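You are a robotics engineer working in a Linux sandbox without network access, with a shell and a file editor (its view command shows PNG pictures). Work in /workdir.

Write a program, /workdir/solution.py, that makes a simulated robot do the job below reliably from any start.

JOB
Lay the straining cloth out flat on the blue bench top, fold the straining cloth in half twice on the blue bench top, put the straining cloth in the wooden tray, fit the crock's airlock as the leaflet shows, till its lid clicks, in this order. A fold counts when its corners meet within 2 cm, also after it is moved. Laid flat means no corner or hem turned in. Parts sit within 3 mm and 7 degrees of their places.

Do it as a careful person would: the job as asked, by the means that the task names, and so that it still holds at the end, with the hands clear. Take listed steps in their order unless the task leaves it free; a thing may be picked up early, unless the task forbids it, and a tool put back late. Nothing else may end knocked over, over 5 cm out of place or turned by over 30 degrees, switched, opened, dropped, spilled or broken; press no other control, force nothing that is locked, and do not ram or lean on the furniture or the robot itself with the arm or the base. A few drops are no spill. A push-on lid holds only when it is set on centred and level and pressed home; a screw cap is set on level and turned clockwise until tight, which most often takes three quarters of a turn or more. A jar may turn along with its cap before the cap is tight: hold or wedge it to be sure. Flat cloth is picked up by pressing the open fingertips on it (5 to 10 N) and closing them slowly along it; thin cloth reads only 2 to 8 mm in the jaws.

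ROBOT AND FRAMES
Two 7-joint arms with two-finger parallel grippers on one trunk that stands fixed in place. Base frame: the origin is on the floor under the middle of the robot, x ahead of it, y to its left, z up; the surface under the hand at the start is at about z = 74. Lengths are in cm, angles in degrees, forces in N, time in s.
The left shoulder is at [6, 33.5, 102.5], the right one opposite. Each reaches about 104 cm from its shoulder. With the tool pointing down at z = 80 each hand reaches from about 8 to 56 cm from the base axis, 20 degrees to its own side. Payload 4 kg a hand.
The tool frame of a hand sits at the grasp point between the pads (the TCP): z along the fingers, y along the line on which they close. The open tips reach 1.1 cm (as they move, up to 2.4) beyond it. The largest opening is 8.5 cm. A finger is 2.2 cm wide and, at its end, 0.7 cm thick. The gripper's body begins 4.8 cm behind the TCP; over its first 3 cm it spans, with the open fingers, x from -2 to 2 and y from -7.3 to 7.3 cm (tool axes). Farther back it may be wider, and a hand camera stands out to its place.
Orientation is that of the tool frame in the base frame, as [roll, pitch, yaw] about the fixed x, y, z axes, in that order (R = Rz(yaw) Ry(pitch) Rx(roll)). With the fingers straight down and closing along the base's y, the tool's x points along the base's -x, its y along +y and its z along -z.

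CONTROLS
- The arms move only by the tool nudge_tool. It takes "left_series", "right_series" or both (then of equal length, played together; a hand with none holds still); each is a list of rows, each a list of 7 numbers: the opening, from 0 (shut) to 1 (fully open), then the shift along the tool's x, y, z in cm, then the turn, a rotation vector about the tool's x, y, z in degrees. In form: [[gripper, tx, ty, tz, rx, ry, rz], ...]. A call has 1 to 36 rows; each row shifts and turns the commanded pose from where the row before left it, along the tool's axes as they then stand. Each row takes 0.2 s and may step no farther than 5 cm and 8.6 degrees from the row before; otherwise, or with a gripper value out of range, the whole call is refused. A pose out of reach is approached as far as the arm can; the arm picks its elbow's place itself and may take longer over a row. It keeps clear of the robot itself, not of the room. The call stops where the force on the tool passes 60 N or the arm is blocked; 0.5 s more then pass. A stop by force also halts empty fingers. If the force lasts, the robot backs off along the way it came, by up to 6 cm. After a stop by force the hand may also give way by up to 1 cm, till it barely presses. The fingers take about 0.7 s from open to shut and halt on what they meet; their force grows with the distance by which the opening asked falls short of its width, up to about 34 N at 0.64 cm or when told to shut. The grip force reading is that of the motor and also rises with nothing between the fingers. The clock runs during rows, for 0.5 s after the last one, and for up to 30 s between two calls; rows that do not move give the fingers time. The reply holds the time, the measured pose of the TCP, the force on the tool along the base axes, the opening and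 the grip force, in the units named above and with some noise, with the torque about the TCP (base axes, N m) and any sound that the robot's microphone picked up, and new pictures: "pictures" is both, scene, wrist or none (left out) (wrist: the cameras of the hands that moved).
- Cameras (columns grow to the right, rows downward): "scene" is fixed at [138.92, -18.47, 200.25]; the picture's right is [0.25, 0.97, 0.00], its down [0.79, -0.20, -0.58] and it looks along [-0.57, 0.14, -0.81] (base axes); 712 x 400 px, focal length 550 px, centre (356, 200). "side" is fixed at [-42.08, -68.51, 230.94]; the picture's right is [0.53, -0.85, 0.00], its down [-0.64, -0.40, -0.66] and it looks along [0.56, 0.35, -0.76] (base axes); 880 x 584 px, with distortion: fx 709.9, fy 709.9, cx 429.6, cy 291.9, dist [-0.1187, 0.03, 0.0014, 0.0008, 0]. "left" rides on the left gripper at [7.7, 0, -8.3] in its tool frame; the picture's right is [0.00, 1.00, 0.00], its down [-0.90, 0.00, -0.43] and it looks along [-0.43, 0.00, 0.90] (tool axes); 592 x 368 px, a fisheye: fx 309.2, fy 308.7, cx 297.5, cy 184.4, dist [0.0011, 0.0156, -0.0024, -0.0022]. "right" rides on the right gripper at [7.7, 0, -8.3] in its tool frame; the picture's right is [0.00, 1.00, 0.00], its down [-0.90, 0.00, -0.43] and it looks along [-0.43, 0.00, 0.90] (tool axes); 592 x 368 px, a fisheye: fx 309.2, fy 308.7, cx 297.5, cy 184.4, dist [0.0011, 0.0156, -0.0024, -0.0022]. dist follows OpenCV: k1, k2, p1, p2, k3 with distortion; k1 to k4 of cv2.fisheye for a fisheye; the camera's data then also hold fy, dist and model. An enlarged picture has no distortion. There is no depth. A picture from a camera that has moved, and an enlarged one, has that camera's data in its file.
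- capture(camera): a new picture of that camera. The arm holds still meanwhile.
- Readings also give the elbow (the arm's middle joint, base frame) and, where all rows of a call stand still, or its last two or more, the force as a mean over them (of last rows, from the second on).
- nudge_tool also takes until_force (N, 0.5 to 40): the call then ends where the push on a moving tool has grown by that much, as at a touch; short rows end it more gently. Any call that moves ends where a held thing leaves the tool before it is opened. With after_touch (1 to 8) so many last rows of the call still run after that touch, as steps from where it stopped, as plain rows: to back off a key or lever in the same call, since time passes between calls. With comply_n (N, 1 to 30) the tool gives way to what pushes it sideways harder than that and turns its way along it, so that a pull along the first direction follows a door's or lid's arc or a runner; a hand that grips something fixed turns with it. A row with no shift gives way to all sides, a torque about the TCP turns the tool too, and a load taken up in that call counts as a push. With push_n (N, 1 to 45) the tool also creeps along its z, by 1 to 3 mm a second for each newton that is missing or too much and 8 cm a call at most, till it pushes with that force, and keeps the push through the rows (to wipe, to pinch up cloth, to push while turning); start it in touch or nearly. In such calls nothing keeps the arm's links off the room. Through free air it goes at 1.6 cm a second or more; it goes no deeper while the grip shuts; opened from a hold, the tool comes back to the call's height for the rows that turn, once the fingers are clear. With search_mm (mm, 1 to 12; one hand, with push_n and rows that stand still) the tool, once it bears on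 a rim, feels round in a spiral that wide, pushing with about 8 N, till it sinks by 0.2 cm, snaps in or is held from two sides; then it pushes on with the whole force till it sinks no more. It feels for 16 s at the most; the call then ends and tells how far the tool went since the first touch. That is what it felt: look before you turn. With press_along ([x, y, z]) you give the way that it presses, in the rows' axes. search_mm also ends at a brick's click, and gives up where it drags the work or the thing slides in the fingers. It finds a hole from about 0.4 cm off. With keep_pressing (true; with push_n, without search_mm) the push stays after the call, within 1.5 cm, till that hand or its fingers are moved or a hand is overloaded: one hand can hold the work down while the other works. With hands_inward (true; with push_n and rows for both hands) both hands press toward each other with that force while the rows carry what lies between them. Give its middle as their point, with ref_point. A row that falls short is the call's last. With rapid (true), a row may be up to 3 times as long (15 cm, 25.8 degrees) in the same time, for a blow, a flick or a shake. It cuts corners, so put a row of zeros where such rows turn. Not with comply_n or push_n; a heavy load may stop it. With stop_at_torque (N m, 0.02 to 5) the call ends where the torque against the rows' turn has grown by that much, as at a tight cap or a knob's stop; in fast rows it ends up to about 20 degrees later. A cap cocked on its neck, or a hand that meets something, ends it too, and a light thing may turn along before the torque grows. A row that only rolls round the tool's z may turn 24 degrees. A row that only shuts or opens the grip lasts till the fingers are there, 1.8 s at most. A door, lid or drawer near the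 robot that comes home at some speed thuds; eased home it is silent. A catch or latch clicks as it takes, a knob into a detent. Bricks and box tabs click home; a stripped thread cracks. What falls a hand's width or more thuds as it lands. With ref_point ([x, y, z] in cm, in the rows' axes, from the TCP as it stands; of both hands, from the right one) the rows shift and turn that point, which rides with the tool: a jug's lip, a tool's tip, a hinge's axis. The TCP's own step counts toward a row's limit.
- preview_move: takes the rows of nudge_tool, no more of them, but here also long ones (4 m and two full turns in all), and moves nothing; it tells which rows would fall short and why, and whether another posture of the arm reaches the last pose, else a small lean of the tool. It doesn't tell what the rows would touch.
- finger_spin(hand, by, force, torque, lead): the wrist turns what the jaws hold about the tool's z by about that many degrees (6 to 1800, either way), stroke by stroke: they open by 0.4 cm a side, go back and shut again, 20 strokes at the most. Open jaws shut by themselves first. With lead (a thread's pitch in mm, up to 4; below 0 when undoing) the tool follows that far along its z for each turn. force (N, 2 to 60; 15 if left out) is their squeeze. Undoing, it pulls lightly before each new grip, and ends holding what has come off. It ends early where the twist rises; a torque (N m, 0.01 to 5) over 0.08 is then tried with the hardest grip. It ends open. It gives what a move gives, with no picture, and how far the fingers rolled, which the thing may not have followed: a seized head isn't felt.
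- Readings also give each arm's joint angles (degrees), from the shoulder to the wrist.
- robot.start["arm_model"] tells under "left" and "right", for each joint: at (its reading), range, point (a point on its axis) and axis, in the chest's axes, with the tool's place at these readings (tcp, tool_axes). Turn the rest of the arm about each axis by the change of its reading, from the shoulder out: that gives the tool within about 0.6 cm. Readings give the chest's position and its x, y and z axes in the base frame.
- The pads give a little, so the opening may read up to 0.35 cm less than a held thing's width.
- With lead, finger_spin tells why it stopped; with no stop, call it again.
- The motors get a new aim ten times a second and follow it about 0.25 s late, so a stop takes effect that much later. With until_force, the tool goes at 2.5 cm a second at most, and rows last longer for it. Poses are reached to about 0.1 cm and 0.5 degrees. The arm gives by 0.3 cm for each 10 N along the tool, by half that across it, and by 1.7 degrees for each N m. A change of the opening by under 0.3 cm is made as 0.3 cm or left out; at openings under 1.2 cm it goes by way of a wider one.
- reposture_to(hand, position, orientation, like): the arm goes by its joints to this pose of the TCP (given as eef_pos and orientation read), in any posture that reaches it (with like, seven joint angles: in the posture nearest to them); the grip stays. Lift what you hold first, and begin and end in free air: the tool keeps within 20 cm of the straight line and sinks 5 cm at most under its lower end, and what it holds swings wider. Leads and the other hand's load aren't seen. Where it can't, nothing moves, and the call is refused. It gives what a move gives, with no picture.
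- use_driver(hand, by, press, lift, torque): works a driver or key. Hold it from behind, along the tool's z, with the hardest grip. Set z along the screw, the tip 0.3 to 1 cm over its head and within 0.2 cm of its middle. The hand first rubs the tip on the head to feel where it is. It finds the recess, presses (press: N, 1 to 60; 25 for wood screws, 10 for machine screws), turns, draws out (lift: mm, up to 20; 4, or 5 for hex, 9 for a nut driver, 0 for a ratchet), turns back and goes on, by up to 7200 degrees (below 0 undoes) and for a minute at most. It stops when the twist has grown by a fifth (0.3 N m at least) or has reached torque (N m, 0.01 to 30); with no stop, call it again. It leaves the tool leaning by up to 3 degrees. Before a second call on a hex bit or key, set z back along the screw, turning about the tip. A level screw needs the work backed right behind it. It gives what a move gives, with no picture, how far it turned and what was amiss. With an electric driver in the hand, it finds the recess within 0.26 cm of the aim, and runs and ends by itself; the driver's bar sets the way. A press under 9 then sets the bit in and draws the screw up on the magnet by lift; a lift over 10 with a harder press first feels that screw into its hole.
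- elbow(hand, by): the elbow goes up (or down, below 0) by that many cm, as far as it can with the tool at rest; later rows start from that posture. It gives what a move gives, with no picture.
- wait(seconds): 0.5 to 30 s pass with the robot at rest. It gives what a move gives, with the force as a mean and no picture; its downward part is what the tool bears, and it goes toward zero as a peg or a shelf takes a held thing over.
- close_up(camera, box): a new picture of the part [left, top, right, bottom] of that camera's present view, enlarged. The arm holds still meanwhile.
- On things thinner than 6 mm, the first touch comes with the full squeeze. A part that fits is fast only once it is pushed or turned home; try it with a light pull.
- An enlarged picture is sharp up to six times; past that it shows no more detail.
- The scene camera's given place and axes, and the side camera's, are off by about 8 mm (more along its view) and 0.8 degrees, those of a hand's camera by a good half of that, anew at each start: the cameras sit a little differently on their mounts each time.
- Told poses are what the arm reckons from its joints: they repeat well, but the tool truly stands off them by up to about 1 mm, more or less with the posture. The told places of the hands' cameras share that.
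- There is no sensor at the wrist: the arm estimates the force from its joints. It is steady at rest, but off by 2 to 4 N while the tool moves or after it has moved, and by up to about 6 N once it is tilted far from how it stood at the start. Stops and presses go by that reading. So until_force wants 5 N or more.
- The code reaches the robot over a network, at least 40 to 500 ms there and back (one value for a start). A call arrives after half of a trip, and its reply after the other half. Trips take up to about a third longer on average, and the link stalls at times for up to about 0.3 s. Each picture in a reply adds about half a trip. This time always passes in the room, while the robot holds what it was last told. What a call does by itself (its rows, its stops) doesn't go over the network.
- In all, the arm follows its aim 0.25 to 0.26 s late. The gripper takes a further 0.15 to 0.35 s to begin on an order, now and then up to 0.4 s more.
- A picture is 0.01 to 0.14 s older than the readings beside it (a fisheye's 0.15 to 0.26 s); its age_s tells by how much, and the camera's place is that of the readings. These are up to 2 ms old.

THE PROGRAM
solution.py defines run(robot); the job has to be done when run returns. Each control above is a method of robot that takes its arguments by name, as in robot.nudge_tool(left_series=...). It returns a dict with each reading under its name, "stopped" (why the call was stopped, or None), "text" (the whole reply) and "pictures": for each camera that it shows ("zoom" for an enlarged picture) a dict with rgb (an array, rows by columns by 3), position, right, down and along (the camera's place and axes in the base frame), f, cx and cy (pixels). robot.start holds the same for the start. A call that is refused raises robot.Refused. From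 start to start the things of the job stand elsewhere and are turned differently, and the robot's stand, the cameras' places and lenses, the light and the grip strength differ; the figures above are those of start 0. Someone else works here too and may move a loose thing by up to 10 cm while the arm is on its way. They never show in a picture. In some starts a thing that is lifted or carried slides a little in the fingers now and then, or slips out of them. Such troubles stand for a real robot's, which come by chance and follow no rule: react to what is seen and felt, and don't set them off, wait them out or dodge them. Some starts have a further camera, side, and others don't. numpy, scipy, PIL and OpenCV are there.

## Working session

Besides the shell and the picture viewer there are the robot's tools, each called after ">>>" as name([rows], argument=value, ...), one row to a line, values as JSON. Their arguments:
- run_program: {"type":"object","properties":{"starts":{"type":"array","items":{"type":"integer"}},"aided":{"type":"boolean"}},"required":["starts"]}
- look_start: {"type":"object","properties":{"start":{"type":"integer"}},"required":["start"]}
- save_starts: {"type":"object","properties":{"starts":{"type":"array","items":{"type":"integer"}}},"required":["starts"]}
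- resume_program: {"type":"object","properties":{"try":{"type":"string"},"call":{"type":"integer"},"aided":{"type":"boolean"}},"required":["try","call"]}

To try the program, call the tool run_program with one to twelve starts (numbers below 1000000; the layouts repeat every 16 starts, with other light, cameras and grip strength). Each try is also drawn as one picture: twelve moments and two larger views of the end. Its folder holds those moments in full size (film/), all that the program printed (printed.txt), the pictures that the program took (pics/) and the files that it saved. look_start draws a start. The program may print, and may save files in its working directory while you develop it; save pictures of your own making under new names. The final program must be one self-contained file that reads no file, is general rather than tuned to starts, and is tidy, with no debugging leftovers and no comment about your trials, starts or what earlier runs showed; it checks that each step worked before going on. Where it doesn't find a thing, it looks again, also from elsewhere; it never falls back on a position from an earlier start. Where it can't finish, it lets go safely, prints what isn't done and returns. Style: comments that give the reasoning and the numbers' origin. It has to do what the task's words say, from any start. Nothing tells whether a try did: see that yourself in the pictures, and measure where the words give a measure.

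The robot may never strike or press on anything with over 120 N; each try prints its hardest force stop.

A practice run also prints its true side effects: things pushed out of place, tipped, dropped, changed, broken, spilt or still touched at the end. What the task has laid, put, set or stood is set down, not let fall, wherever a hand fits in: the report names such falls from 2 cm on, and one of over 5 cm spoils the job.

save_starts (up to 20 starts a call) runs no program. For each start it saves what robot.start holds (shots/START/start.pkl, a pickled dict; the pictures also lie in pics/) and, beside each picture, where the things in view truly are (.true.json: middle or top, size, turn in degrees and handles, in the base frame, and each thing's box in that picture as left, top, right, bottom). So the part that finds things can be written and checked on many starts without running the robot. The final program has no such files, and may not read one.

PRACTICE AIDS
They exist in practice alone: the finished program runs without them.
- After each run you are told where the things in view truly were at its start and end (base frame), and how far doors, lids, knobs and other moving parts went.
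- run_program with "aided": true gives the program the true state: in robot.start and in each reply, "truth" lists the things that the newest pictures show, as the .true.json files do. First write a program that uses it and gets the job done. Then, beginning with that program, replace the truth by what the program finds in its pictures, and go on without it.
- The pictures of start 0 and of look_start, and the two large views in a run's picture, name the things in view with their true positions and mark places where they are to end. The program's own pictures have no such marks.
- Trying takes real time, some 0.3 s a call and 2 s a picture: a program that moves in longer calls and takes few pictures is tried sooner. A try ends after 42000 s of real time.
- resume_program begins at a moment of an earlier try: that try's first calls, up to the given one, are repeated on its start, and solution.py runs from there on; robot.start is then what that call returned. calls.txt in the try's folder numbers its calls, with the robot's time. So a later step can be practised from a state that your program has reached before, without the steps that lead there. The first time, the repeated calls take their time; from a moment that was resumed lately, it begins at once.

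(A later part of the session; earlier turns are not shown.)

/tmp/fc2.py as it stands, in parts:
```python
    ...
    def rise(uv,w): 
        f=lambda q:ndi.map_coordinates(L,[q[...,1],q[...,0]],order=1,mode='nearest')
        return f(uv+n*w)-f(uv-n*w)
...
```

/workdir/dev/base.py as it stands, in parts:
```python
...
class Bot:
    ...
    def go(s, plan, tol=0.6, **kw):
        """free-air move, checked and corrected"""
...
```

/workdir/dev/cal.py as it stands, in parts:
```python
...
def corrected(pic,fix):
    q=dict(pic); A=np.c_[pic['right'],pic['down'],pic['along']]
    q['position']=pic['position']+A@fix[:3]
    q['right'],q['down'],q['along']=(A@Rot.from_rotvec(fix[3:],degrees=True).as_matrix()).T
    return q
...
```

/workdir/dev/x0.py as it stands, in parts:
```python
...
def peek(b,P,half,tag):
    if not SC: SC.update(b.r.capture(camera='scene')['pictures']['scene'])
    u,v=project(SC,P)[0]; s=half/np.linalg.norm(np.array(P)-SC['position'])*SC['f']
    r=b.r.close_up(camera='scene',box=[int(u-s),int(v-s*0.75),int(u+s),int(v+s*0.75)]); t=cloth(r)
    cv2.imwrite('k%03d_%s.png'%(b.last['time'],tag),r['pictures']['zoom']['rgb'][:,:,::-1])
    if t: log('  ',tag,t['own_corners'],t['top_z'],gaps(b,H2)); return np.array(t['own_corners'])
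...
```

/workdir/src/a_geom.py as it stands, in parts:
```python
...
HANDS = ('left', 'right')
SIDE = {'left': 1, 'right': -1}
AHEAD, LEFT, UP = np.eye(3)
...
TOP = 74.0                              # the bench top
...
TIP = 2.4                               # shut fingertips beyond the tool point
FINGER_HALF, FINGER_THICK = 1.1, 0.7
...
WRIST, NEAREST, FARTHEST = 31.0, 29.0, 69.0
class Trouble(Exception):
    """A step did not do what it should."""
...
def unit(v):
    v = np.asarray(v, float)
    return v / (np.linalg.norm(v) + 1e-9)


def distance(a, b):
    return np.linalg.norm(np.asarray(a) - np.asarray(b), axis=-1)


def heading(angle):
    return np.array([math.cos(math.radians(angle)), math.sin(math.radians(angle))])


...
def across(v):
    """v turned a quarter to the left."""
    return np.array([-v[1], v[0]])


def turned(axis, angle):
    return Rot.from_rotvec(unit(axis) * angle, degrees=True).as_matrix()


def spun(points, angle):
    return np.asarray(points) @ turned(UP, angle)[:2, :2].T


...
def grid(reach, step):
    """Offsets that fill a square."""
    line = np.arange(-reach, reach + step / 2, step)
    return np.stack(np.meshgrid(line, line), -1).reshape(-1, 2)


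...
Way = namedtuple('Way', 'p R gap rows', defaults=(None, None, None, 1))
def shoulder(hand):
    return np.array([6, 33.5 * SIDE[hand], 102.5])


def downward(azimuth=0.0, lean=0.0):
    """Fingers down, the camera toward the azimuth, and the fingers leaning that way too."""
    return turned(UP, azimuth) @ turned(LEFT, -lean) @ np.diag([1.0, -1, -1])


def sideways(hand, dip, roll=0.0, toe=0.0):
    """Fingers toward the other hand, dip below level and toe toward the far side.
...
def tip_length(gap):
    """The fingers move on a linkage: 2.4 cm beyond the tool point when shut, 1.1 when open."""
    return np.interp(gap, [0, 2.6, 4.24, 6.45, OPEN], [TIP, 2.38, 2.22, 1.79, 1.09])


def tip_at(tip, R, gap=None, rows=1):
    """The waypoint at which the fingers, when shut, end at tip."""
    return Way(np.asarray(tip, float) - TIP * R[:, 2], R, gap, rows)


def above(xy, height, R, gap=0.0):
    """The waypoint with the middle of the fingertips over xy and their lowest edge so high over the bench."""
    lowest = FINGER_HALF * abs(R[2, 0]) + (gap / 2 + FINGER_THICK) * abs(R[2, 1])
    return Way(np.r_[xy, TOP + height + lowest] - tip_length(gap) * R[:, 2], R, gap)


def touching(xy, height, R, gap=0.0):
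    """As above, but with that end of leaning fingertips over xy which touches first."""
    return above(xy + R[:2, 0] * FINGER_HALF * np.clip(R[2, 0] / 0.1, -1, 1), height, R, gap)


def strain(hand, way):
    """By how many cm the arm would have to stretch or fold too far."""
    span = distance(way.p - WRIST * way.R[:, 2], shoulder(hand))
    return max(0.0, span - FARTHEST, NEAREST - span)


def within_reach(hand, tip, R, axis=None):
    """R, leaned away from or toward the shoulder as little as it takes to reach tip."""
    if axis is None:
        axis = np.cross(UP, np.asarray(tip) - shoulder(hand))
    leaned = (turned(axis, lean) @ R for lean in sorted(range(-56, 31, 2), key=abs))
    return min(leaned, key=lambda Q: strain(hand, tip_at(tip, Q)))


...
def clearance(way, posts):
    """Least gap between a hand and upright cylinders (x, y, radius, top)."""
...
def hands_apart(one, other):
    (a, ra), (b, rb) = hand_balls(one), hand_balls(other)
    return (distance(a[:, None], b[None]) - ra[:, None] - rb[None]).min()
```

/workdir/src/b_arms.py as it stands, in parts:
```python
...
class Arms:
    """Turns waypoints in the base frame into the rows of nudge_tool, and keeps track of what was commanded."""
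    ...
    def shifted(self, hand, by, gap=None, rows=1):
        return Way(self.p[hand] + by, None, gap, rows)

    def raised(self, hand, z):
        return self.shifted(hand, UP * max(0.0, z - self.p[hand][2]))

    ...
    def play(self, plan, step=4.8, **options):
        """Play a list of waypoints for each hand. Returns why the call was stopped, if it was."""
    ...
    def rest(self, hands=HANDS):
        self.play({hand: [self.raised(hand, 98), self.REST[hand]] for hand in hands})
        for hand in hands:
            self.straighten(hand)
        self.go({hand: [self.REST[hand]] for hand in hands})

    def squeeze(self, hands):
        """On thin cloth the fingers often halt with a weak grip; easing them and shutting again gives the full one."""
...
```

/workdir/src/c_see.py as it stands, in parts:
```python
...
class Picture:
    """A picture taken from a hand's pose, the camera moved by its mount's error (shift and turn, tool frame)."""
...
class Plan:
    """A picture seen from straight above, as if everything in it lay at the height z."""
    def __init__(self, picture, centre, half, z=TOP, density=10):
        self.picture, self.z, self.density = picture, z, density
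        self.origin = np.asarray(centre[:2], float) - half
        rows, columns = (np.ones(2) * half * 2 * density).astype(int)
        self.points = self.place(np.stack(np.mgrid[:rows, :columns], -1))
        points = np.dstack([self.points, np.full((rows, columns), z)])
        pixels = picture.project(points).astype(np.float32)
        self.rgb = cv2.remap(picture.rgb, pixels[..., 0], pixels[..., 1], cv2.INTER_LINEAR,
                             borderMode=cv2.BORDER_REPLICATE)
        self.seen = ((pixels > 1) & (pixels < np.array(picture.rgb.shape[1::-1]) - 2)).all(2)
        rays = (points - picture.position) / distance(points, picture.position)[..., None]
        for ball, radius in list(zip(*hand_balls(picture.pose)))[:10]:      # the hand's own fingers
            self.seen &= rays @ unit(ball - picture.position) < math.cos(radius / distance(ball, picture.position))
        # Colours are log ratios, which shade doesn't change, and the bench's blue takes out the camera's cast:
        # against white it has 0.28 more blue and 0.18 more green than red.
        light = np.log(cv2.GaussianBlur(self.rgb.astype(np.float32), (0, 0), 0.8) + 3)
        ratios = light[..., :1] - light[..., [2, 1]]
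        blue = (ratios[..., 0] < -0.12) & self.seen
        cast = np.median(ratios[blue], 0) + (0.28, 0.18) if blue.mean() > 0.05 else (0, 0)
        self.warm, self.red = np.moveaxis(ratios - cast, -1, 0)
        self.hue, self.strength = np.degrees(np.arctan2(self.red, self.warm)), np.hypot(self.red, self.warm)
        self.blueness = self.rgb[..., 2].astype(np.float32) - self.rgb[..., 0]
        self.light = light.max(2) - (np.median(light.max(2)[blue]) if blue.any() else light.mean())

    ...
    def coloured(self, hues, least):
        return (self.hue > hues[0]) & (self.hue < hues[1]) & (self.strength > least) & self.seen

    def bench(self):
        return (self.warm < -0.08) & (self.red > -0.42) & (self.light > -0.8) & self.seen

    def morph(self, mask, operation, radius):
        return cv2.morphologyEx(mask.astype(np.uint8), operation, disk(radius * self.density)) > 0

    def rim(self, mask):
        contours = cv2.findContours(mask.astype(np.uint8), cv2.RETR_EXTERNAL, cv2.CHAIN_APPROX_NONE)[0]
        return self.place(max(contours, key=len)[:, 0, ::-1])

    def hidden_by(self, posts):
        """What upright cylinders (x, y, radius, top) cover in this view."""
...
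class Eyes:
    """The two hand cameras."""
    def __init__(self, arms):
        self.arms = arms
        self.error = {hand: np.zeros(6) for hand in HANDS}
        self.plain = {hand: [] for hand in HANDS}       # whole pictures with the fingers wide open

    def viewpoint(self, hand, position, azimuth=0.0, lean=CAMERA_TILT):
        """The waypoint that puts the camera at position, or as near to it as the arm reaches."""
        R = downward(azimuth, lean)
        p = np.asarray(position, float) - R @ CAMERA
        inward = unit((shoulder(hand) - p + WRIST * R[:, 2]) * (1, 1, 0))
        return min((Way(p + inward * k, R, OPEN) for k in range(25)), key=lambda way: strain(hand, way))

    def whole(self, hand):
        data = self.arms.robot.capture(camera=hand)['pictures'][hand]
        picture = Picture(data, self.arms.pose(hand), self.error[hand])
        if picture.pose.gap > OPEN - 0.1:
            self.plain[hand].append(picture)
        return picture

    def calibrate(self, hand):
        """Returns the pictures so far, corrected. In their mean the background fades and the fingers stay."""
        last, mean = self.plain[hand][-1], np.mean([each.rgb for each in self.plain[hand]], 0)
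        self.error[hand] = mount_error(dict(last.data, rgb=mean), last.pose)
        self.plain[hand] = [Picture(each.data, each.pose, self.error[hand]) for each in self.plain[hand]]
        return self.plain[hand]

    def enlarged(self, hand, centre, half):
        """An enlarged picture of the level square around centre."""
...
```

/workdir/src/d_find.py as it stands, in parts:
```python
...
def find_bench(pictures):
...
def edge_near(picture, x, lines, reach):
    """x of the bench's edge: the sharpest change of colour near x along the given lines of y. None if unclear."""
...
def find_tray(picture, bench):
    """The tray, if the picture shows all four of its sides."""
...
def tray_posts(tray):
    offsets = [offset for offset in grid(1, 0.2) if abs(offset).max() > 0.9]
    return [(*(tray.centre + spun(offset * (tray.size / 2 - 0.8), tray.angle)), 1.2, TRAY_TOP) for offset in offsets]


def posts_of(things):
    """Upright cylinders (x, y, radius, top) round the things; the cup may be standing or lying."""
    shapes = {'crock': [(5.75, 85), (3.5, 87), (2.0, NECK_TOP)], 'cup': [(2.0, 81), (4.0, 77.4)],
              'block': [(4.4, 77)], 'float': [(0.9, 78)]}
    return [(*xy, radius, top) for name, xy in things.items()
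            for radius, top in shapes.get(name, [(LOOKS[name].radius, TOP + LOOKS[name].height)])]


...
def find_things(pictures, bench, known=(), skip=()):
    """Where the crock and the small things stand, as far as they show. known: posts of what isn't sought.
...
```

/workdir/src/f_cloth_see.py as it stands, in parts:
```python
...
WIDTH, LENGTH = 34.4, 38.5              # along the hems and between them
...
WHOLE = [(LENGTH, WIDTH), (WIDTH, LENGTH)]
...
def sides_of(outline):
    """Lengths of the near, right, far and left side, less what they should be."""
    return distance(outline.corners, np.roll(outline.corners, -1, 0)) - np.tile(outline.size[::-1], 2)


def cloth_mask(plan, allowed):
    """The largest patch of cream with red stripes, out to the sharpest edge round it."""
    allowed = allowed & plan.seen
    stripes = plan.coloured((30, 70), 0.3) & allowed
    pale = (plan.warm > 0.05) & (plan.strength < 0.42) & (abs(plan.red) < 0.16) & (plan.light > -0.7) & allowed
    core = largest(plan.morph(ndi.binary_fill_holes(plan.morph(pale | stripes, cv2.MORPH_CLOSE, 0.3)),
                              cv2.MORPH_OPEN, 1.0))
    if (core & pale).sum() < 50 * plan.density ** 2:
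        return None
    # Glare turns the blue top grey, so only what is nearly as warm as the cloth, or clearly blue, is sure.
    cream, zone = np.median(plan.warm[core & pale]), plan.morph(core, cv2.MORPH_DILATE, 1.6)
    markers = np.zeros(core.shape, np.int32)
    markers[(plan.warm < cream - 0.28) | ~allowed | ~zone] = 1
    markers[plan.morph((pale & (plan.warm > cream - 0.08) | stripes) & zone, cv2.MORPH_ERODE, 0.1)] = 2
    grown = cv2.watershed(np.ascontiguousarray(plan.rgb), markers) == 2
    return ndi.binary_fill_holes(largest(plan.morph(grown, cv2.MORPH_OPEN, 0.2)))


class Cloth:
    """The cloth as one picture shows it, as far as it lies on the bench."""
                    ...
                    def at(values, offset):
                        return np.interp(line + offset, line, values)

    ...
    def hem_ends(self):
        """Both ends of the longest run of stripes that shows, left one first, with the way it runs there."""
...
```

```bash
cd /workdir; python3 - <<'EOF'
import re
def sub(f,a,b):
    s=open(f).read(); assert s.count(a)==1,(f,a,s.count(a)); open(f,'w').write(s.replace(a,b))
sub('src/a_geom.py','''def within_reach(hand, tip, R, axis=None):
    """R, leaned away from or toward the shoulder as little as it takes to reach tip."""
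    if axis is None:
        axis = np.cross(UP, np.asarray(tip) - shoulder(hand))
    leaned = (turned(axis, lean) @ R for lean in sorted(range(-56, 31, 2), key=abs))
    return min(leaned, key=lambda Q: strain(hand, tip_at(tip, Q)))
''','''def within_reach(hand, tip, R, toward=None):
    """R, with the fingers leaned away from the shoulder, or in a given direction, as little as reaches tip."""
    axis = np.cross(np.asarray(tip) - shoulder(hand) if toward is None else toward, UP)
    for lean in range(0, 57, 2):
        leaned = turned(axis, lean) @ R
        if distance(tip - (TIP + WRIST) * leaned[:, 2], shoulder(hand)) < FARTHEST:
            break
    return leaned
''')
sub('src/c_see.py',"        self.blueness = self.rgb[..., 2].astype(np.float32) - self.rgb[..., 0]\n","")
sub('src/c_see.py','''        self.plain = {hand: [] for hand in HANDS}       # whole pictures with the fingers wide open
''','''        # Whole pictures with the fingers wide open.
        self.plain = {hand: [Picture(arms.robot.start['pictures'][hand], arms.pose(hand))] for hand in HANDS}
''')
sub('src/c_see.py','''    def whole(self, hand):
''','''    def aim(self, ways):
        """Go up, over to the waypoints, and let the arms come to rest: a picture is up to 0.26 s old."""
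        self.arms.go({hand: [self.arms.raised(hand, 100), way, Way()] for hand, way in ways.items()})

    def whole(self, hand):
''')
sub('src/c_see.py','''        """Returns the pictures so far, corrected. In their mean the background fades and the fingers stay."""''','''        """Returns the pictures taken so far, corrected. In their mean the background fades and the fingers stay."""''')
sub('src/c_see.py','''        return self.plain[hand]

''','''        return self.plain[hand][1:]

''')
sub('src/f_cloth_see.py','''    markers[(plan.warm < cream - 0.28) | ~allowed | ~zone] = 1
''','''    wood = plan.morph(plan.coloured((5, 28), 0.45), cv2.MORPH_OPEN, 0.5)
    markers[(plan.warm < cream - 0.28) | wood | ~allowed | ~zone] = 1
''')
EOF
cat > src/g_site.py <<'EOF'
# ------------------------------------------------------------------------------------------------ the bench

class Site:
    """The bench and what stands on it, as last seen."""

    def __init__(self, robot):
        self.arms = Arms(robot)
        self.eyes = Eyes(self.arms)
        self.bench = self.tray = self.heap = self.cloth_y = None
        self.things = {}

    def survey(self):
        """Find everything with both cameras, from further places if the first two don't show it all."""
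        eyes = self.eyes
        for count, (x, y, turn) in enumerate([(52, 21, 90), (52, 21, 0), (62, 36, 0), (48, 36, 0), (62, 16, 0)]):
            eyes.aim({hand: eyes.viewpoint(hand, (x, y * SIDE[hand], 122), -turn * SIDE[hand]) for hand in HANDS})
            for hand in HANDS:
                eyes.whole(hand)
            if count == 0:
                continue
            left, right = (eyes.calibrate(hand) for hand in HANDS)
            self.bench = bench = find_bench(left)
            if bench:
                self.tray = next(filter(None, (find_tray(picture, bench) for picture in right[::-1])), None)
                self.things = {}
                self.heap = self.cloth_in(right[-1], (bench.left + bench.right) / 2) or self.heap
            if bench and self.tray and self.heap:
                self.cloth_y = self.heap.centre[1]
                self.things = find_things(left, bench, [(*xy, 1.5, TOP + 4) for xy in self.heap.rim[::20]])
                if len(self.things) == len(LOOKS):
                    break
        if 'crock' not in self.things:
            raise Trouble('bench, tray, cloth and crock are not all to be seen')
        self.measure_edge()

    def measure_edge(self):
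        """The fingers will work 3 mm from the bench's edge, so it is measured from close by."""
        for y in self.cloth_y + np.array([-16, -28, -4]):
            edge = self.bench.edge
            self.eyes.aim({'right': self.eyes.viewpoint('right', (edge + 8, y, TOP + 25), lean=10)})
            picture = self.eyes.enlarged('right', (edge, y, TOP), 10)
            edge = edge_near(picture, edge, y + np.arange(-8, 8.1, 0.5), 2.5)
            if edge is not None:
                self.bench = self.bench._replace(edge=edge)
                return
        raise Trouble("the bench's edge is not to be seen")

    def posts(self):
        return posts_of(self.things) + tray_posts(self.tray)

    def cloth_in(self, picture, y, z=TOP + 0.1):
        """The cloth on the bench around y, if the picture shows it."""
        edge, right, left = self.bench
        plan = Plan(picture, (edge + 21, y), 27, z)
        posts = posts_of(self.things)
        if self.tray:
            posts += tray_posts(self.tray) + [(*self.tray.centre, TRAY_SIDE / 2, TRAY_TOP)]
        xs, ys = np.moveaxis(plan.points, -1, 0)
        leaflet = (xs > edge + LEAFLET - 1) & (ys > (left + right) / 2 + 6)
        mask = cloth_mask(plan, (xs > edge + 0.3) & (ys > right + 0.3) & ~leaflet & ~plan.hidden_by(posts))
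        return None if mask is None else Cloth(plan, mask, edge)

    def see_cloth(self):
        """The cloth from above, with the camera turned and set off so that its fingers are out of the way."""
        edge, right, left = self.bench
        places = [self.cloth_y, right + 63, right + 35]
        while places:
            y = places.pop(0)
            self.eyes.aim({'left': Arms.REST['left'],
                           'right': self.eyes.viewpoint('right', (edge + 19, y - 12, TOP + 52), 90)})
            picture = self.eyes.enlarged('right', (edge + 21, y, TOP), 27)
            cloth = self.cloth_in(picture, y)
            if cloth is None:
                continue
            if abs(cloth.rim[:, 1] - y).max() > 26 and abs(cloth.centre[1] - y) > 3 and places:
                places[0] = cloth.centre[1]             # it runs out of the picture
                continue
            # From this height the camera's tilt is worth 3 mm; the bench's edge in the same picture takes it out.
            covered = cloth.rim[cloth.rim[:, 0] < edge + 2, 1]
            free = [line for line in y + np.arange(-26, 26, 0.5) if not (abs(covered - line) < 1.5).any()]
            seen = edge_near(picture, edge, free, 1.2) if len(free) > 8 else None
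            if seen is not None:
                picture.position[0] += edge - seen
            self.cloth_y = cloth.centre[1]
            return self.cloth_in(picture, y, TOP + (0.1 if cloth.open > 0.45 else 0.6)) or cloth
        raise Trouble('the cloth is not to be seen on the bench')

    def see_things(self, skip):
        """Find the crock and the small things anew, from two sides."""
        edge, _, left = self.bench
        pictures = []
        for x, y in ((16, -44), (24, -22)):
            self.eyes.aim({'left': self.eyes.viewpoint('left', (edge + x, left + y, 120))})
            pictures.append(self.eyes.whole('left'))
        self.things = find_things(pictures, self.bench, skip=skip)

    def see_tray(self):
        """Find the tray anew, first where it should be. Returns the picture."""
        edge, right, _ = self.bench
        for x, y in (self.tray.centre, (edge + 42, right + 25), (edge + 28, right + 45)):
            self.eyes.aim({'left': Arms.REST['left'], 'right': self.eyes.viewpoint('right', (x - 9, y, 122))})
            picture = self.eyes.whole('right')
            tray = find_tray(picture, self.bench)
            if tray:
                self.tray = tray
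                return picture
        raise Trouble('the tray is not to be seen')

    def move_tray(self, centre, angle, avoid=None):
        """Slide the tray by its left wall, taking hold away from the points to avoid. Returns a picture of it."""
        arms = self.arms
        for _ in range(4):
            picture = self.see_tray()
            tray = self.tray
            if distance(tray.centre, centre) < 2.5 and abs(tray.angle - angle) < 8:
                return picture

            def wall(along, centre=tray.centre, angle=tray.angle):
                return centre + spun((along, (tray.size[1] - TRAY_WALL) / 2), angle)

            along = -3 if avoid is None else max((-3, -6, 0, -9, 3),
                                                 key=lambda along: min(3.5, distance(avoid, wall(along)).min()))
            # Leaning forward, the hand reaches the back of the bench.
            start, R = wall(along), downward(tray.angle, 32)
            arms.go({'right': [above(start, height, R, 3.4) for height in (20, 5)]})
            if not arms.play({'right': [above(start, 1.6, R, 3.4)]}, 0.5, until_force=10):
                arms.play({'right': [Way(gap=0), Way()]})
            if abs(arms.gap('right') - TRAY_WALL) < 0.5:
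                ways = [above(wall(along, tray.centre + (centre - tray.centre) * k, turn), 1.75, downward(turn, 32))
                        for k, turn in zip(np.linspace(0, 1, 5), np.linspace(tray.angle, angle, 5))]
                if not arms.play({'right': ways + [above(wall(along, centre, angle), 1.6, ways[-1].R)]}, 2.2):
                    self.tray = tray._replace(centre=np.array(centre), angle=angle)
            arms.play({'right': [Way(gap=3.0), Way(), arms.shifted('right', 6 * UP)]}, 3)
        raise Trouble('the tray could not be moved')


EOF
cat > src/h_cloth.py <<'EOF'
# -------------------------------------------------------------------------------------- handling the cloth

# A pinch from above crumples what it takes, so it serves only to open the heap. For the rest the cloth is slid
# over the bench's edge and taken by its faces, the fingers pointing along that edge.
PINCH = 5.0                             # opening that gathers enough cloth to hold
OVERHANG = 2.8                          # a finger's width and a margin; more than that droops
BEFORE_EDGE = FINGER_HALF + 0.35        # from the bench's edge to the middle of the fingers
BITE = 2.5                              # how far the fingertips reach in from the cloth's side
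LOW_DIP, HIGH_DIP = 22, 58              # of the fingers: beside the bench, and with the hand's body over it
TOE = 7                                 # keeps the hand's body clear of the bench's edge

Pinch = namedtuple('Pinch', 'cost xy way inward')


def face_approach(hand, xy):
    """From above to beside the cloth. Tipping over far from the body leads the wrist round its limits."""
    x, y = xy
    s, R = SIDE[hand], sideways(hand, LOW_DIP, 0, TOE)
    return [tip_at((58, y + 14 * s, 99), sideways(hand, 60), 6.5),
            tip_at((55, y + 4 * s, 96), sideways(hand, 27), 6.5),
            tip_at((max(48, x + 6), y + 4 * s, 93), R, 6.5),
            tip_at((x - 1, y + 3 * s, TOP + 8), R, 6.5),
            tip_at((x - 1, y + 3 * s, TOP - 0.4), R, 6.5)]


def face_closing(hand, xy):
    """In over the corner and shut. The hand gives way meanwhile, so the lower fingertip rises straight up."""
    R, dip = sideways(hand, LOW_DIP, 0, TOE), math.radians(LOW_DIP)
    gaps = [6.5, 5.2, 4.0, 2.9, 1.8, 0.9, 0]

    def place(gap):
        inward = gap / 2 * math.sin(dip) + (TIP - tip_length(gap)) * math.cos(dip)
        return np.r_[xy + inward * unit(R[:2, 2]), TOP + 0.2 - 0.09 * gap]

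    # The fingers follow an order about a row later than the arm.
    return ([tip_at(place(6.5), R, 6.5, 4)] + [tip_at(place(was), R, gap) for was, gap in zip(gaps, gaps[1:] + [0])]
            + [Way(rows=2)])


def face_hold(hand, xy, height, dip, roll, toe=0):
    tip = np.r_[xy, TOP + height]
    return above(xy, height, within_reach(hand, tip, sideways(hand, dip, roll, toe), AHEAD))


def face_release(hand, way):
    """Open with the lower finger staying where it is, and draw that finger out from under the cloth."""
    opened, out = way.p + way.R[:, 1] * np.sign(way.R[2, 1]), LEFT * SIDE[hand]
    return [Way(opened + out * aside + UP * up, way.R, 2.0, rows)
            for aside, up, rows in ((0, 0, 3), (0, 0, 2), (2.8, 0.4, 4), (3.5, 3, 1), (3.5, 12, 1))]


def fold_ways(hand, start, end):
    """An arch a little inside the half circle, so the cloth is never taut; the hand rolls over with the edge."""
    arch = [(-0.96, 0.22), (-0.7, 0.56), (-0.35, 0.82), (0, 0.93), (0.35, 0.82), (0.7, 0.52), (0.92, 0.25), (1, 0.1)]
    ways = [face_hold(hand, start + (end - start) * (1 + along) / 2, height * distance(start, end) / 2,
                      np.interp(k, [0.4, 0.9], [LOW_DIP, HIGH_DIP]), -180 * min(1, 1.1 * k), TOE * (1 - 2 * k))
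            for k, (along, height) in zip(np.arange(1, 9) / 8, arch)]
    return ways + [above(end, 0.5, ways[-1].R)]


# Drawing the cloth up over the bench's edge strokes it out. x from that edge and height of the grips: hanging
# free, lowered in front of the bench, and drawn in until the tail lies 1.5 cm inside the edge.
HANG = [(-3.2, 39), (-3.2, 14)]
DRAW = [(3, 4.5), (20, 4), (37.7, 4), (38.7, 2.5), (38.7, 0.4)]


def pinch_choices(hand, cloth, target, closing, posts):
    """Ways to pinch as near to target as both fingers land on cloth, if possible along closing; best first."""
    spots, choices = target + grid(7, 0.35), []
    for azimuth in range(-90, 91, 15):
        wide, along = heading(azimuth), heading(azimuth + 90)
        feet = np.array([s * (PINCH / 2 + 0.6) * along + k * wide for s in (1, 0, -1) for k in (-0.7, 0.7)])
        off = distance(spots, target) + 20 * (1 - cloth.plan.at(cloth.mask, spots[:, None] + feet).min(1))
        xy = spots[off.argmin()]
        for lean in (-15, 0, 15, 25, 35, 45):
            way = touching(xy, 0, downward(azimuth, lean), PINCH)
            cost = (off.min() + 2.5 * abs(wide @ closing) + 0.02 * abs(lean - 10) + 0.004 * abs(azimuth)
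                    + 3 * strain(hand, way) + 2 * max(0, 1.5 - clearance(way, posts)))
            choices.append(Pinch(cost, xy, way, along * np.sign(along @ (cloth.centre - xy))))
    return sorted(choices, key=lambda choice: choice.cost)[:30]


class ClothWork:
    """Laying flat, folding and putting away, all done in one lane of the bench."""

    def __init__(self, site):
        self.site, self.arms, self.edge = site, site.arms, site.bench.edge
        self.lane = self.choose_lane()

    def choose_lane(self):
        """y of the lane: as far left, for the left arm's reach, as leaves that hand room by the small things."""
        middle, posts = (self.site.bench.left + self.site.bench.right) / 2, posts_of(self.site.things)

        def room(lane):
            start = np.array([self.edge - BEFORE_EDGE, lane + WIDTH / 2 - BITE + 1])
            draw = [face_hold('left', start + (x, 0), 0.4, HIGH_DIP, -170) for x in (4, 12, 20, 28, 34, 40)]
            ways = (face_approach('left', start) + fold_ways('left', start, start + (LENGTH - 3, 0)) + draw
                    + face_release('left', draw[-1]) + face_release('left', draw[-2]))
            return min(1.5, min(clearance(way, posts) for way in ways))

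        return max(middle - np.arange(13, 21), key=room)

    def both(self, ways, hands=HANDS):
        return {hand: ways(hand) for hand in hands}

    def down(self, hands):
        return unit(np.mean([-self.arms.R[hand][2] for hand in hands], 0)).tolist()

    def holders(self):
        return [hand for hand in HANDS if self.arms.opening[hand] == 0 and self.arms.gap(hand) > 0.05]

    def check_hold(self):
        if len(self.holders()) < 2:
            raise Trouble('a hand does not hold the cloth')

    def width(self):
        return distance(self.arms.tip('left'), self.arms.tip('right'))

    # ---- sliding

    def slide(self, spots, pivot, target, turn):
        """Press the cloth with shut fingers at two spots, and move it so that pivot goes to target."""
        arms = self.arms

        def pose(hand, k, height, dip):
            xy = pivot + (target - pivot) * k + spun(spots[hand] - pivot, turn * k)
            R = turned(UP, turn * (k - 0.5)) @ sideways(hand, dip)
            return touching(xy, height, within_reach(hand, np.r_[xy, TOP], R))

        dip = max((80, 70, 60), key=lambda dip: min(4, hands_apart(*(pose(hand, 1, 0, dip) for hand in HANDS))))
        arms.go(self.both(lambda hand: [arms.raised(hand, 95)] + [pose(hand, 0, z, dip) for z in (20, 3)]))
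        arms.play(self.both(lambda hand: [pose(hand, 0, 0.8, dip)]), 1.1)
        steps = np.linspace(0, 1, int(abs(turn) / 5) + 2)[1:]
        stopped = arms.play(self.both(lambda hand: [Way(rows=6)] + [pose(hand, k, 0.8, dip) for k in steps] + [Way()]),
                            1.5, push_n=4, press_along=self.down(HANDS))
        arms.play(self.both(lambda hand: [arms.shifted(hand, UP * z) for z in (1, 10)]))
        self.site.cloth_y += target[1] - pivot[1]
        peek('slid')  #DEV
        if stopped:
            raise Trouble('sliding the cloth was stopped')

    def quarter_turn(self, outline, target):
        """Turn the cloth so that its left side becomes the near one and its middle lies at target."""
        middle = outline.corners.mean(0)
        spots = self.both(lambda hand: middle + 11 * SIDE[hand] * heading(outline.angle + 90))
        self.slide(spots, middle, np.array(target), 90 - outline.angle)

    def slide_to_edge(self, outline):
        """Make the near side overhang, leading with the side that goes ahead. Returns where its corners go."""
        near = outline.corners[:2].mean(0)
        target = np.array([self.edge - OVERHANG, np.clip(near[1], self.lane - 2, self.lane + 1)])
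        along = 6.5 if near[0] > target[0] - 0.5 else outline.size[0] - 6.5
        spots = {hand: corner + spun((along, -4.5 * SIDE[hand]), outline.angle)
                 for hand, corner in zip(HANDS, outline.corners)}
        self.slide(spots, near, target, -outline.angle)
        return target + spun(outline.corners[:2] - near, -outline.angle)

    def at_edge(self, size):
        """The outline of the cloth once it is seen to overhang as it should."""
        for _ in range(4):
            outline = self.see(size)
            overhangs = self.edge - outline.corners[:2, 0]
            if 2.2 < overhangs.min() and overhangs.max() < 3.8 and abs(outline.corners[:2, 1].mean() - self.lane) < 4:
                return outline
            self.slide_to_edge(outline)
        raise Trouble("the cloth would not slide to the bench's edge")

    def see(self, size):
        """The outline of the cloth, which has to be a rectangle of this size."""
        cloth = self.site.see_cloth()
        outline = cloth.outline([size])
        note(cloth, outline)  #DEV
        if outline.spill > 2.5 or outline.gaps[2:].max() > 2.5:
            raise Trouble('the cloth has lost its shape')
        return outline

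    # ---- taking hold and letting go

    def take_corners(self, corners):
        """Take the two overhanging corners by their faces. Returns where the fingertips are."""
        arms = self.arms
        tips = {hand: np.array([self.edge - BEFORE_EDGE, corner[1] - BITE * SIDE[hand]])
                for hand, corner in zip(HANDS, corners)}
        arms.go(self.both(lambda hand: [arms.raised(hand, 98)] + face_approach(hand, tips[hand])), 4.5, 0.35)
        stopped = arms.play(self.both(lambda hand: face_closing(hand, tips[hand])), 1.5)
        if not stopped:
            arms.squeeze(HANDS)
        peek('faced')  #DEV
        if stopped or len(self.holders()) < 2:
            arms.play(self.both(lambda hand: [Way(gap=6.5)] + face_approach(hand, tips[hand])[::-1]), 3)
            raise Trouble('the fingers missed a corner')
        return tips

    def let_go_of_faces(self):
        arms = self.arms
        peek('down')  #DEV
        arms.play(self.both(lambda hand: face_release(hand, Way(arms.p[hand], arms.R[hand]))))
        self.site.cloth_y = (arms.tip('left')[1] + arms.tip('right')[1]) / 2
        arms.rest()

    def pinch(self, pinches):
        """Press with 7 N and shut slowly, the inner finger staying put, so that only the rim is drawn in."""
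        arms = self.arms

        def pose(hand, height, attempt=0):
            return touching(pinches[hand].xy + 0.7 * attempt * pinches[hand].inward, height, pinches[hand].way.R, PINCH)

        def high(hand):
            xy = pinches[hand].xy
            return above(xy, 22, within_reach(hand, np.r_[xy, TOP + 22], pinches[hand].way.R), PINCH)

        def stroke(hand):
            inward, fingers = np.r_[pinches[hand].inward, 0], arms.R[hand][:, 2]
            return [Way(rows=4)] + [
                arms.shifted(hand, inward * (PINCH - gap) / 2 - fingers * (tip_length(gap) - tip_length(PINCH)), gap)
                for gap in np.linspace(PINCH, 0, 9)[1:]] + [Way(rows=2)]

        empty = list(pinches)
        arms.go(self.both(lambda hand: [arms.raised(hand, 98), high(hand), pose(hand, 10)], empty))
        for attempt in range(3):
            arms.play(self.both(lambda hand: [pose(hand, 2.5, attempt)], empty), 3)
            arms.play(self.both(lambda hand: [pose(hand, 0.45, attempt)], empty), 1.1)
            arms.play(self.both(stroke, empty), push_n=7 + attempt, press_along=self.down(empty))
            arms.play(self.both(lambda hand: [arms.shifted(hand, 0.25 * UP)], empty))
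            arms.squeeze(empty)
            empty = [hand for hand in empty if arms.gap(hand) < 0.18]       # two layers read 0.24 or more
            if not empty:
                return
            arms.play(self.both(lambda hand: [Way(gap=3), arms.shifted(hand, 2 * UP, PINCH)], empty))
        self.let_go(pinches)
        raise Trouble('the pinch took no cloth')

    def let_go(self, hands):
        """Open outward, so that the inner finger doesn't push the cloth, and rise."""
        arms = self.arms
        arms.play(self.both(lambda hand: [arms.shifted(hand, 1.7 * SIDE[hand] * LEFT + z * UP, 3.4, rows)
                                          for z, rows in ((0, 3), (0, 1), (2, 2), (12, 1))], hands))

    def carried(self, hand, x, height, width):
        xy = np.array([self.edge + x, self.lane + SIDE[hand] * width / 2])
        return above(xy, height, within_reach(hand, np.r_[xy, TOP + height], sideways(hand, 80)))

    def lay_down(self):
        """Lift whatever is held clear, and lay it down along the lane. This also gives a heap a new shape."""
        arms, hands = self.arms, self.holders()
        idle = [hand for hand in HANDS if hand not in hands]
        if idle:
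            arms.play(self.both(lambda hand: [Way(gap=3.4), arms.shifted(hand, 4 * SIDE[hand] * LEFT + 3 * UP)], idle))
            arms.rest(idle)
        if hands:
            width = min(self.width(), 24) if len(hands) == 2 else 8
            x = min(14, np.mean([arms.tip(hand)[0] for hand in hands]) - self.edge)
            for stage in ([(x, 46)], [(14, 46), (22, 20), (32, 3)]):
                arms.play(self.both(lambda hand: [self.carried(hand, *place, width) for place in stage], hands), 3)
            self.let_go(hands)
            self.site.cloth_y = self.lane
            arms.rest()

    # ---- laying flat

    def pinch_pass(self, cloth, targets):
        """Pinch near two points of the rim, stretch the cloth between the hands and draw it over the edge."""
        arms, posts = self.arms, self.site.posts()
        lefts, rights = (pinch_choices(hand, cloth, *target, posts) for hand, target in zip(HANDS, targets))
        pair = min(((left, right) for left in lefts for right in rights),
                   key=lambda pair: pair[0].cost + pair[1].cost + 2 * max(0, 4 - hands_apart(pair[0].way, pair[1].way)))
        if hands_apart(pair[0].way, pair[1].way) < 1.5:
            return self.reshuffle(cloth)
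        self.pinch(dict(zip(HANDS, pair)))
        width, x = np.clip(self.width(), 13, 24), (pair[0].xy[0] + pair[1].xy[0]) / 2 - self.edge
        arms.go(self.both(lambda hand: [arms.shifted(hand, 5 * UP), self.carried(hand, x / 2 + 5, 24, width),
                                        self.carried(hand, 10, 39, width)]), 4, 0.8)
        self.check_hold()
        arms.play(self.both(lambda hand: [arms.shifted(hand, SIDE[hand] * LEFT * (33 - width) / 2)]), 0.5, until_force=6)
        width = self.width() - 0.8
        arms.squeeze(HANDS)
        self.check_hold()
        peek('taut')  #DEV
        for stage, step in ((HANG, 3.5), (DRAW, 2.5)):
            arms.go(self.both(lambda hand: [self.carried(hand, *place, width) for place in stage]), step, 1)
            self.check_hold()
        self.let_go(HANDS)
        self.site.cloth_y = self.lane

    def face_pass(self, outline):
        """Take the near corners by their faces and draw the cloth over the edge."""
        arms = self.arms
        tips = self.take_corners(self.slide_to_edge(outline))
        half = (tips['left'][1] - tips['right'][1]) / 2

        def pose(hand, x, height, dip, roll):
            return face_hold(hand, np.array([self.edge + x, self.lane + half * SIDE[hand]]), height, dip, roll)

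        for ways, step in ((lambda hand: [pose(hand, 0, 8, LOW_DIP, -40), pose(hand, 2, 22, 26, -90)], 2.5),
                           (lambda hand: [pose(hand, *place, 30, -90) for place in HANG], 3.5),
                           (lambda hand: [pose(hand, *place, HIGH_DIP, -170) for place in DRAW], 2.5)):
            arms.go(self.both(ways), step, 1)
            self.check_hold()
        self.let_go_of_faces()

    def reshuffle(self, cloth):
        """Lift the cloth by the point that sticks out most, which is likely to be a corner."""
        target = cloth.rim[distance(cloth.rim, cloth.centre).argmax()]
        best = self.both(lambda hand: pinch_choices(hand, cloth, target, unit(target - cloth.centre),
                                                    self.site.posts())[0])
        hand = min(HANDS, key=lambda hand: best[hand].cost)
        self.arms.rest()
        self.pinch({hand: best[hand]})
        self.arms.play({hand: [self.arms.shifted(hand, 5 * UP)]})
        self.lay_down()

    def open_further(self, cloth, outline, may_turn):
        """One move toward flat, by the two neighbouring corners that lie best. Returns True if it was a turn."""
        if outline is None:                             # too crumpled to show its shape, but stripes mark the hems
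            ends = cloth.hem_ends()
            self.pinch_pass(cloth, [(end, across(run)) for end, run in ends]) if ends else self.reshuffle(cloth)
            return False
        gaps = outline.gaps
        if gaps[:2].max() <= 2:
            self.face_pass(outline)
            return False
        sides = gaps + np.roll(gaps, -1) + (0, 2, 1, 2) + np.array([0, 99, 0, 99]) * (not may_turn)
        if sides.argmin() % 2:
            self.quarter_turn(outline, (self.edge + 22, self.lane - 3))
            return True
        corners = outline.corners[[0, 1] if sides.argmin() == 0 else [3, 2]]
        self.pinch_pass(cloth, [(cloth.rim[distance(cloth.rim, corner).argmin()], unit(corner - outline.corners.mean(0)))
                                for corner in corners])
        return False

    def lay_flat(self):
        """Returns the outline once all four corners show and every side has its length."""
        best, stalls, turned_last = 0, 0, False
        for _ in range(14):
            cloth = self.site.see_cloth()
            outline = cloth.outline(WHOLE) if cloth.open >= 0.5 else None
            note(cloth, outline)  #DEV
            # Clean corners read within 0.5 cm of the rectangle's, turned ones 1.3 or more.
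            if outline and outline.gaps.max() <= 0.8 and sides_of(outline).min() >= -1 and outline.spill < 2:
                return outline
            stalls = 0 if cloth.open > min(best + 0.02, 0.9) else stalls + 1
            best = max(best, cloth.open)
            try:
                if stalls > 3:
                    best = 0
                    self.reshuffle(cloth)
                else:
                    turned_last = self.open_further(cloth, outline, not turned_last)
            except Trouble as trouble:
                print('Laying the cloth flat:', trouble)
                self.lay_down()
        raise Trouble('the cloth would not lie flat')

    # ---- folding and putting away

    def grip_at_edge(self, size):
        """Returns the outline and the fingertips' places, with the near corners in the hands."""
        for _ in range(3):
            outline = self.at_edge(size)
            try:
                return outline, self.take_corners(outline.corners[:2])
            except Trouble as trouble:
                print('Taking the corners:', trouble)
                self.arms.rest()
        raise Trouble('the corners could not be taken')

    def fold(self, size):
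        """Fold the near side onto the far one. Returns the new outline."""
        outline, tips = self.grip_at_edge(size)
        ends = {}
        for hand, near, far in zip(HANDS, outline.corners[:2], outline.corners[:1:-1]):
            along, aside = spun(tips[hand] - near, -outline.angle)
            ends[hand] = far + spun((0.2 - along, aside), outline.angle)    # the corner falls back 0.2 when let go
        for part, step in ((slice(4), 2.5), (slice(4, None), 2)):
            self.arms.go(self.both(lambda hand: fold_ways(hand, tips[hand], ends[hand])[part]), step, 0.5)
            self.check_hold()
        self.let_go_of_faces()
        folded = self.see((size[0] / 2, size[1]))
        # Corners that miss each other by d make the whole wider by d, or deeper by half of it.
        if (sides_of(folded) * (1, 2, 1, 2)).max() > 1.8 or folded.gaps[2:].max() > 1.8:
            raise Trouble('the corners of the fold do not meet')
        return folded

    def fold_twice(self, outline):
        self.slide_to_edge(outline)
        half = self.fold(outline.size)
        self.quarter_turn(half, (self.edge - OVERHANG + half.size[1] / 2, self.lane))
        return self.fold(half.size[::-1])

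    def put_in_tray(self, packet):
        """Fetch the tray behind the packet, lift that by its fold and lay it in, far side first."""
        site, arms = self.site, self.arms
        depth = packet.size[0]
        self.slide_to_edge(packet)
        site.move_tray((self.edge - OVERHANG + depth + 2 + TRAY_SIDE / 2, self.lane + 2), 0)
        outline, tips = self.grip_at_edge(packet.size)
        tray, half = site.tray, (tips['left'][1] - tips['right'][1]) / 2
        length = depth - (OVERHANG - BEFORE_EDGE)       # from the grips to the far side

        def over_tray(hand, x, height, dip, roll):
            xy = tray.centre + spun((x, half * SIDE[hand]), tray.angle)
            return face_hold(hand, xy, TRAY_FLOOR - TOP + height, dip, roll)

        first = depth / 2 + 0.9                         # the far side is dragged back by the 0.9 cm
        lay = [(first - (length + 0.9) * k, (length + 1) * (1 - k) + math.sin(math.pi * k) + 0.7 * k,
                np.interp(k, [0.2, 0.9], [30, 62]), -70 * (1 - k)) for k in np.linspace(0, 1, 6)]
        arms.go(self.both(lambda hand: [face_hold(hand, tips[hand] + (1, 0), 6, LOW_DIP, -30, TOE),
                                        face_hold(hand, tips[hand] + (6, 0), length + 6, 30, -70)]), 2, 1)
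        self.check_hold()
        arms.go(self.both(lambda hand: [over_tray(hand, first, length + 6, 30, -70), Way(rows=3)]), 2, 1)
        self.check_hold()
        peek('over')  #DEV
        arms.go(self.both(lambda hand: [over_tray(hand, *place) for place in lay]), 1.5, 1)
        self.let_go_of_faces()
        self.check_in_tray(site.see_tray(), packet.size)

    def check_in_tray(self, picture, size):
        tray = self.site.tray
        picture = self.site.eyes.enlarged('right', np.r_[tray.centre, TRAY_FLOOR], 16)
        plan = Plan(picture, tray.centre, 16, TRAY_FLOOR + 0.6)
        mask = cloth_mask(plan, abs(spun(plan.points - tray.centre, -tray.angle)).max(2) < TRAY_SIDE / 2)
        cloth = None if mask is None else Cloth(plan, mask, self.edge)
        outline = cloth and cloth.outline([size])
        note(cloth, outline)  #DEV
        if not outline or outline.spill > 2.5 or outline.gaps.max() > 2.5:
            raise Trouble('the cloth does not lie folded in the tray')


EOF
```

```text
(no output)
```

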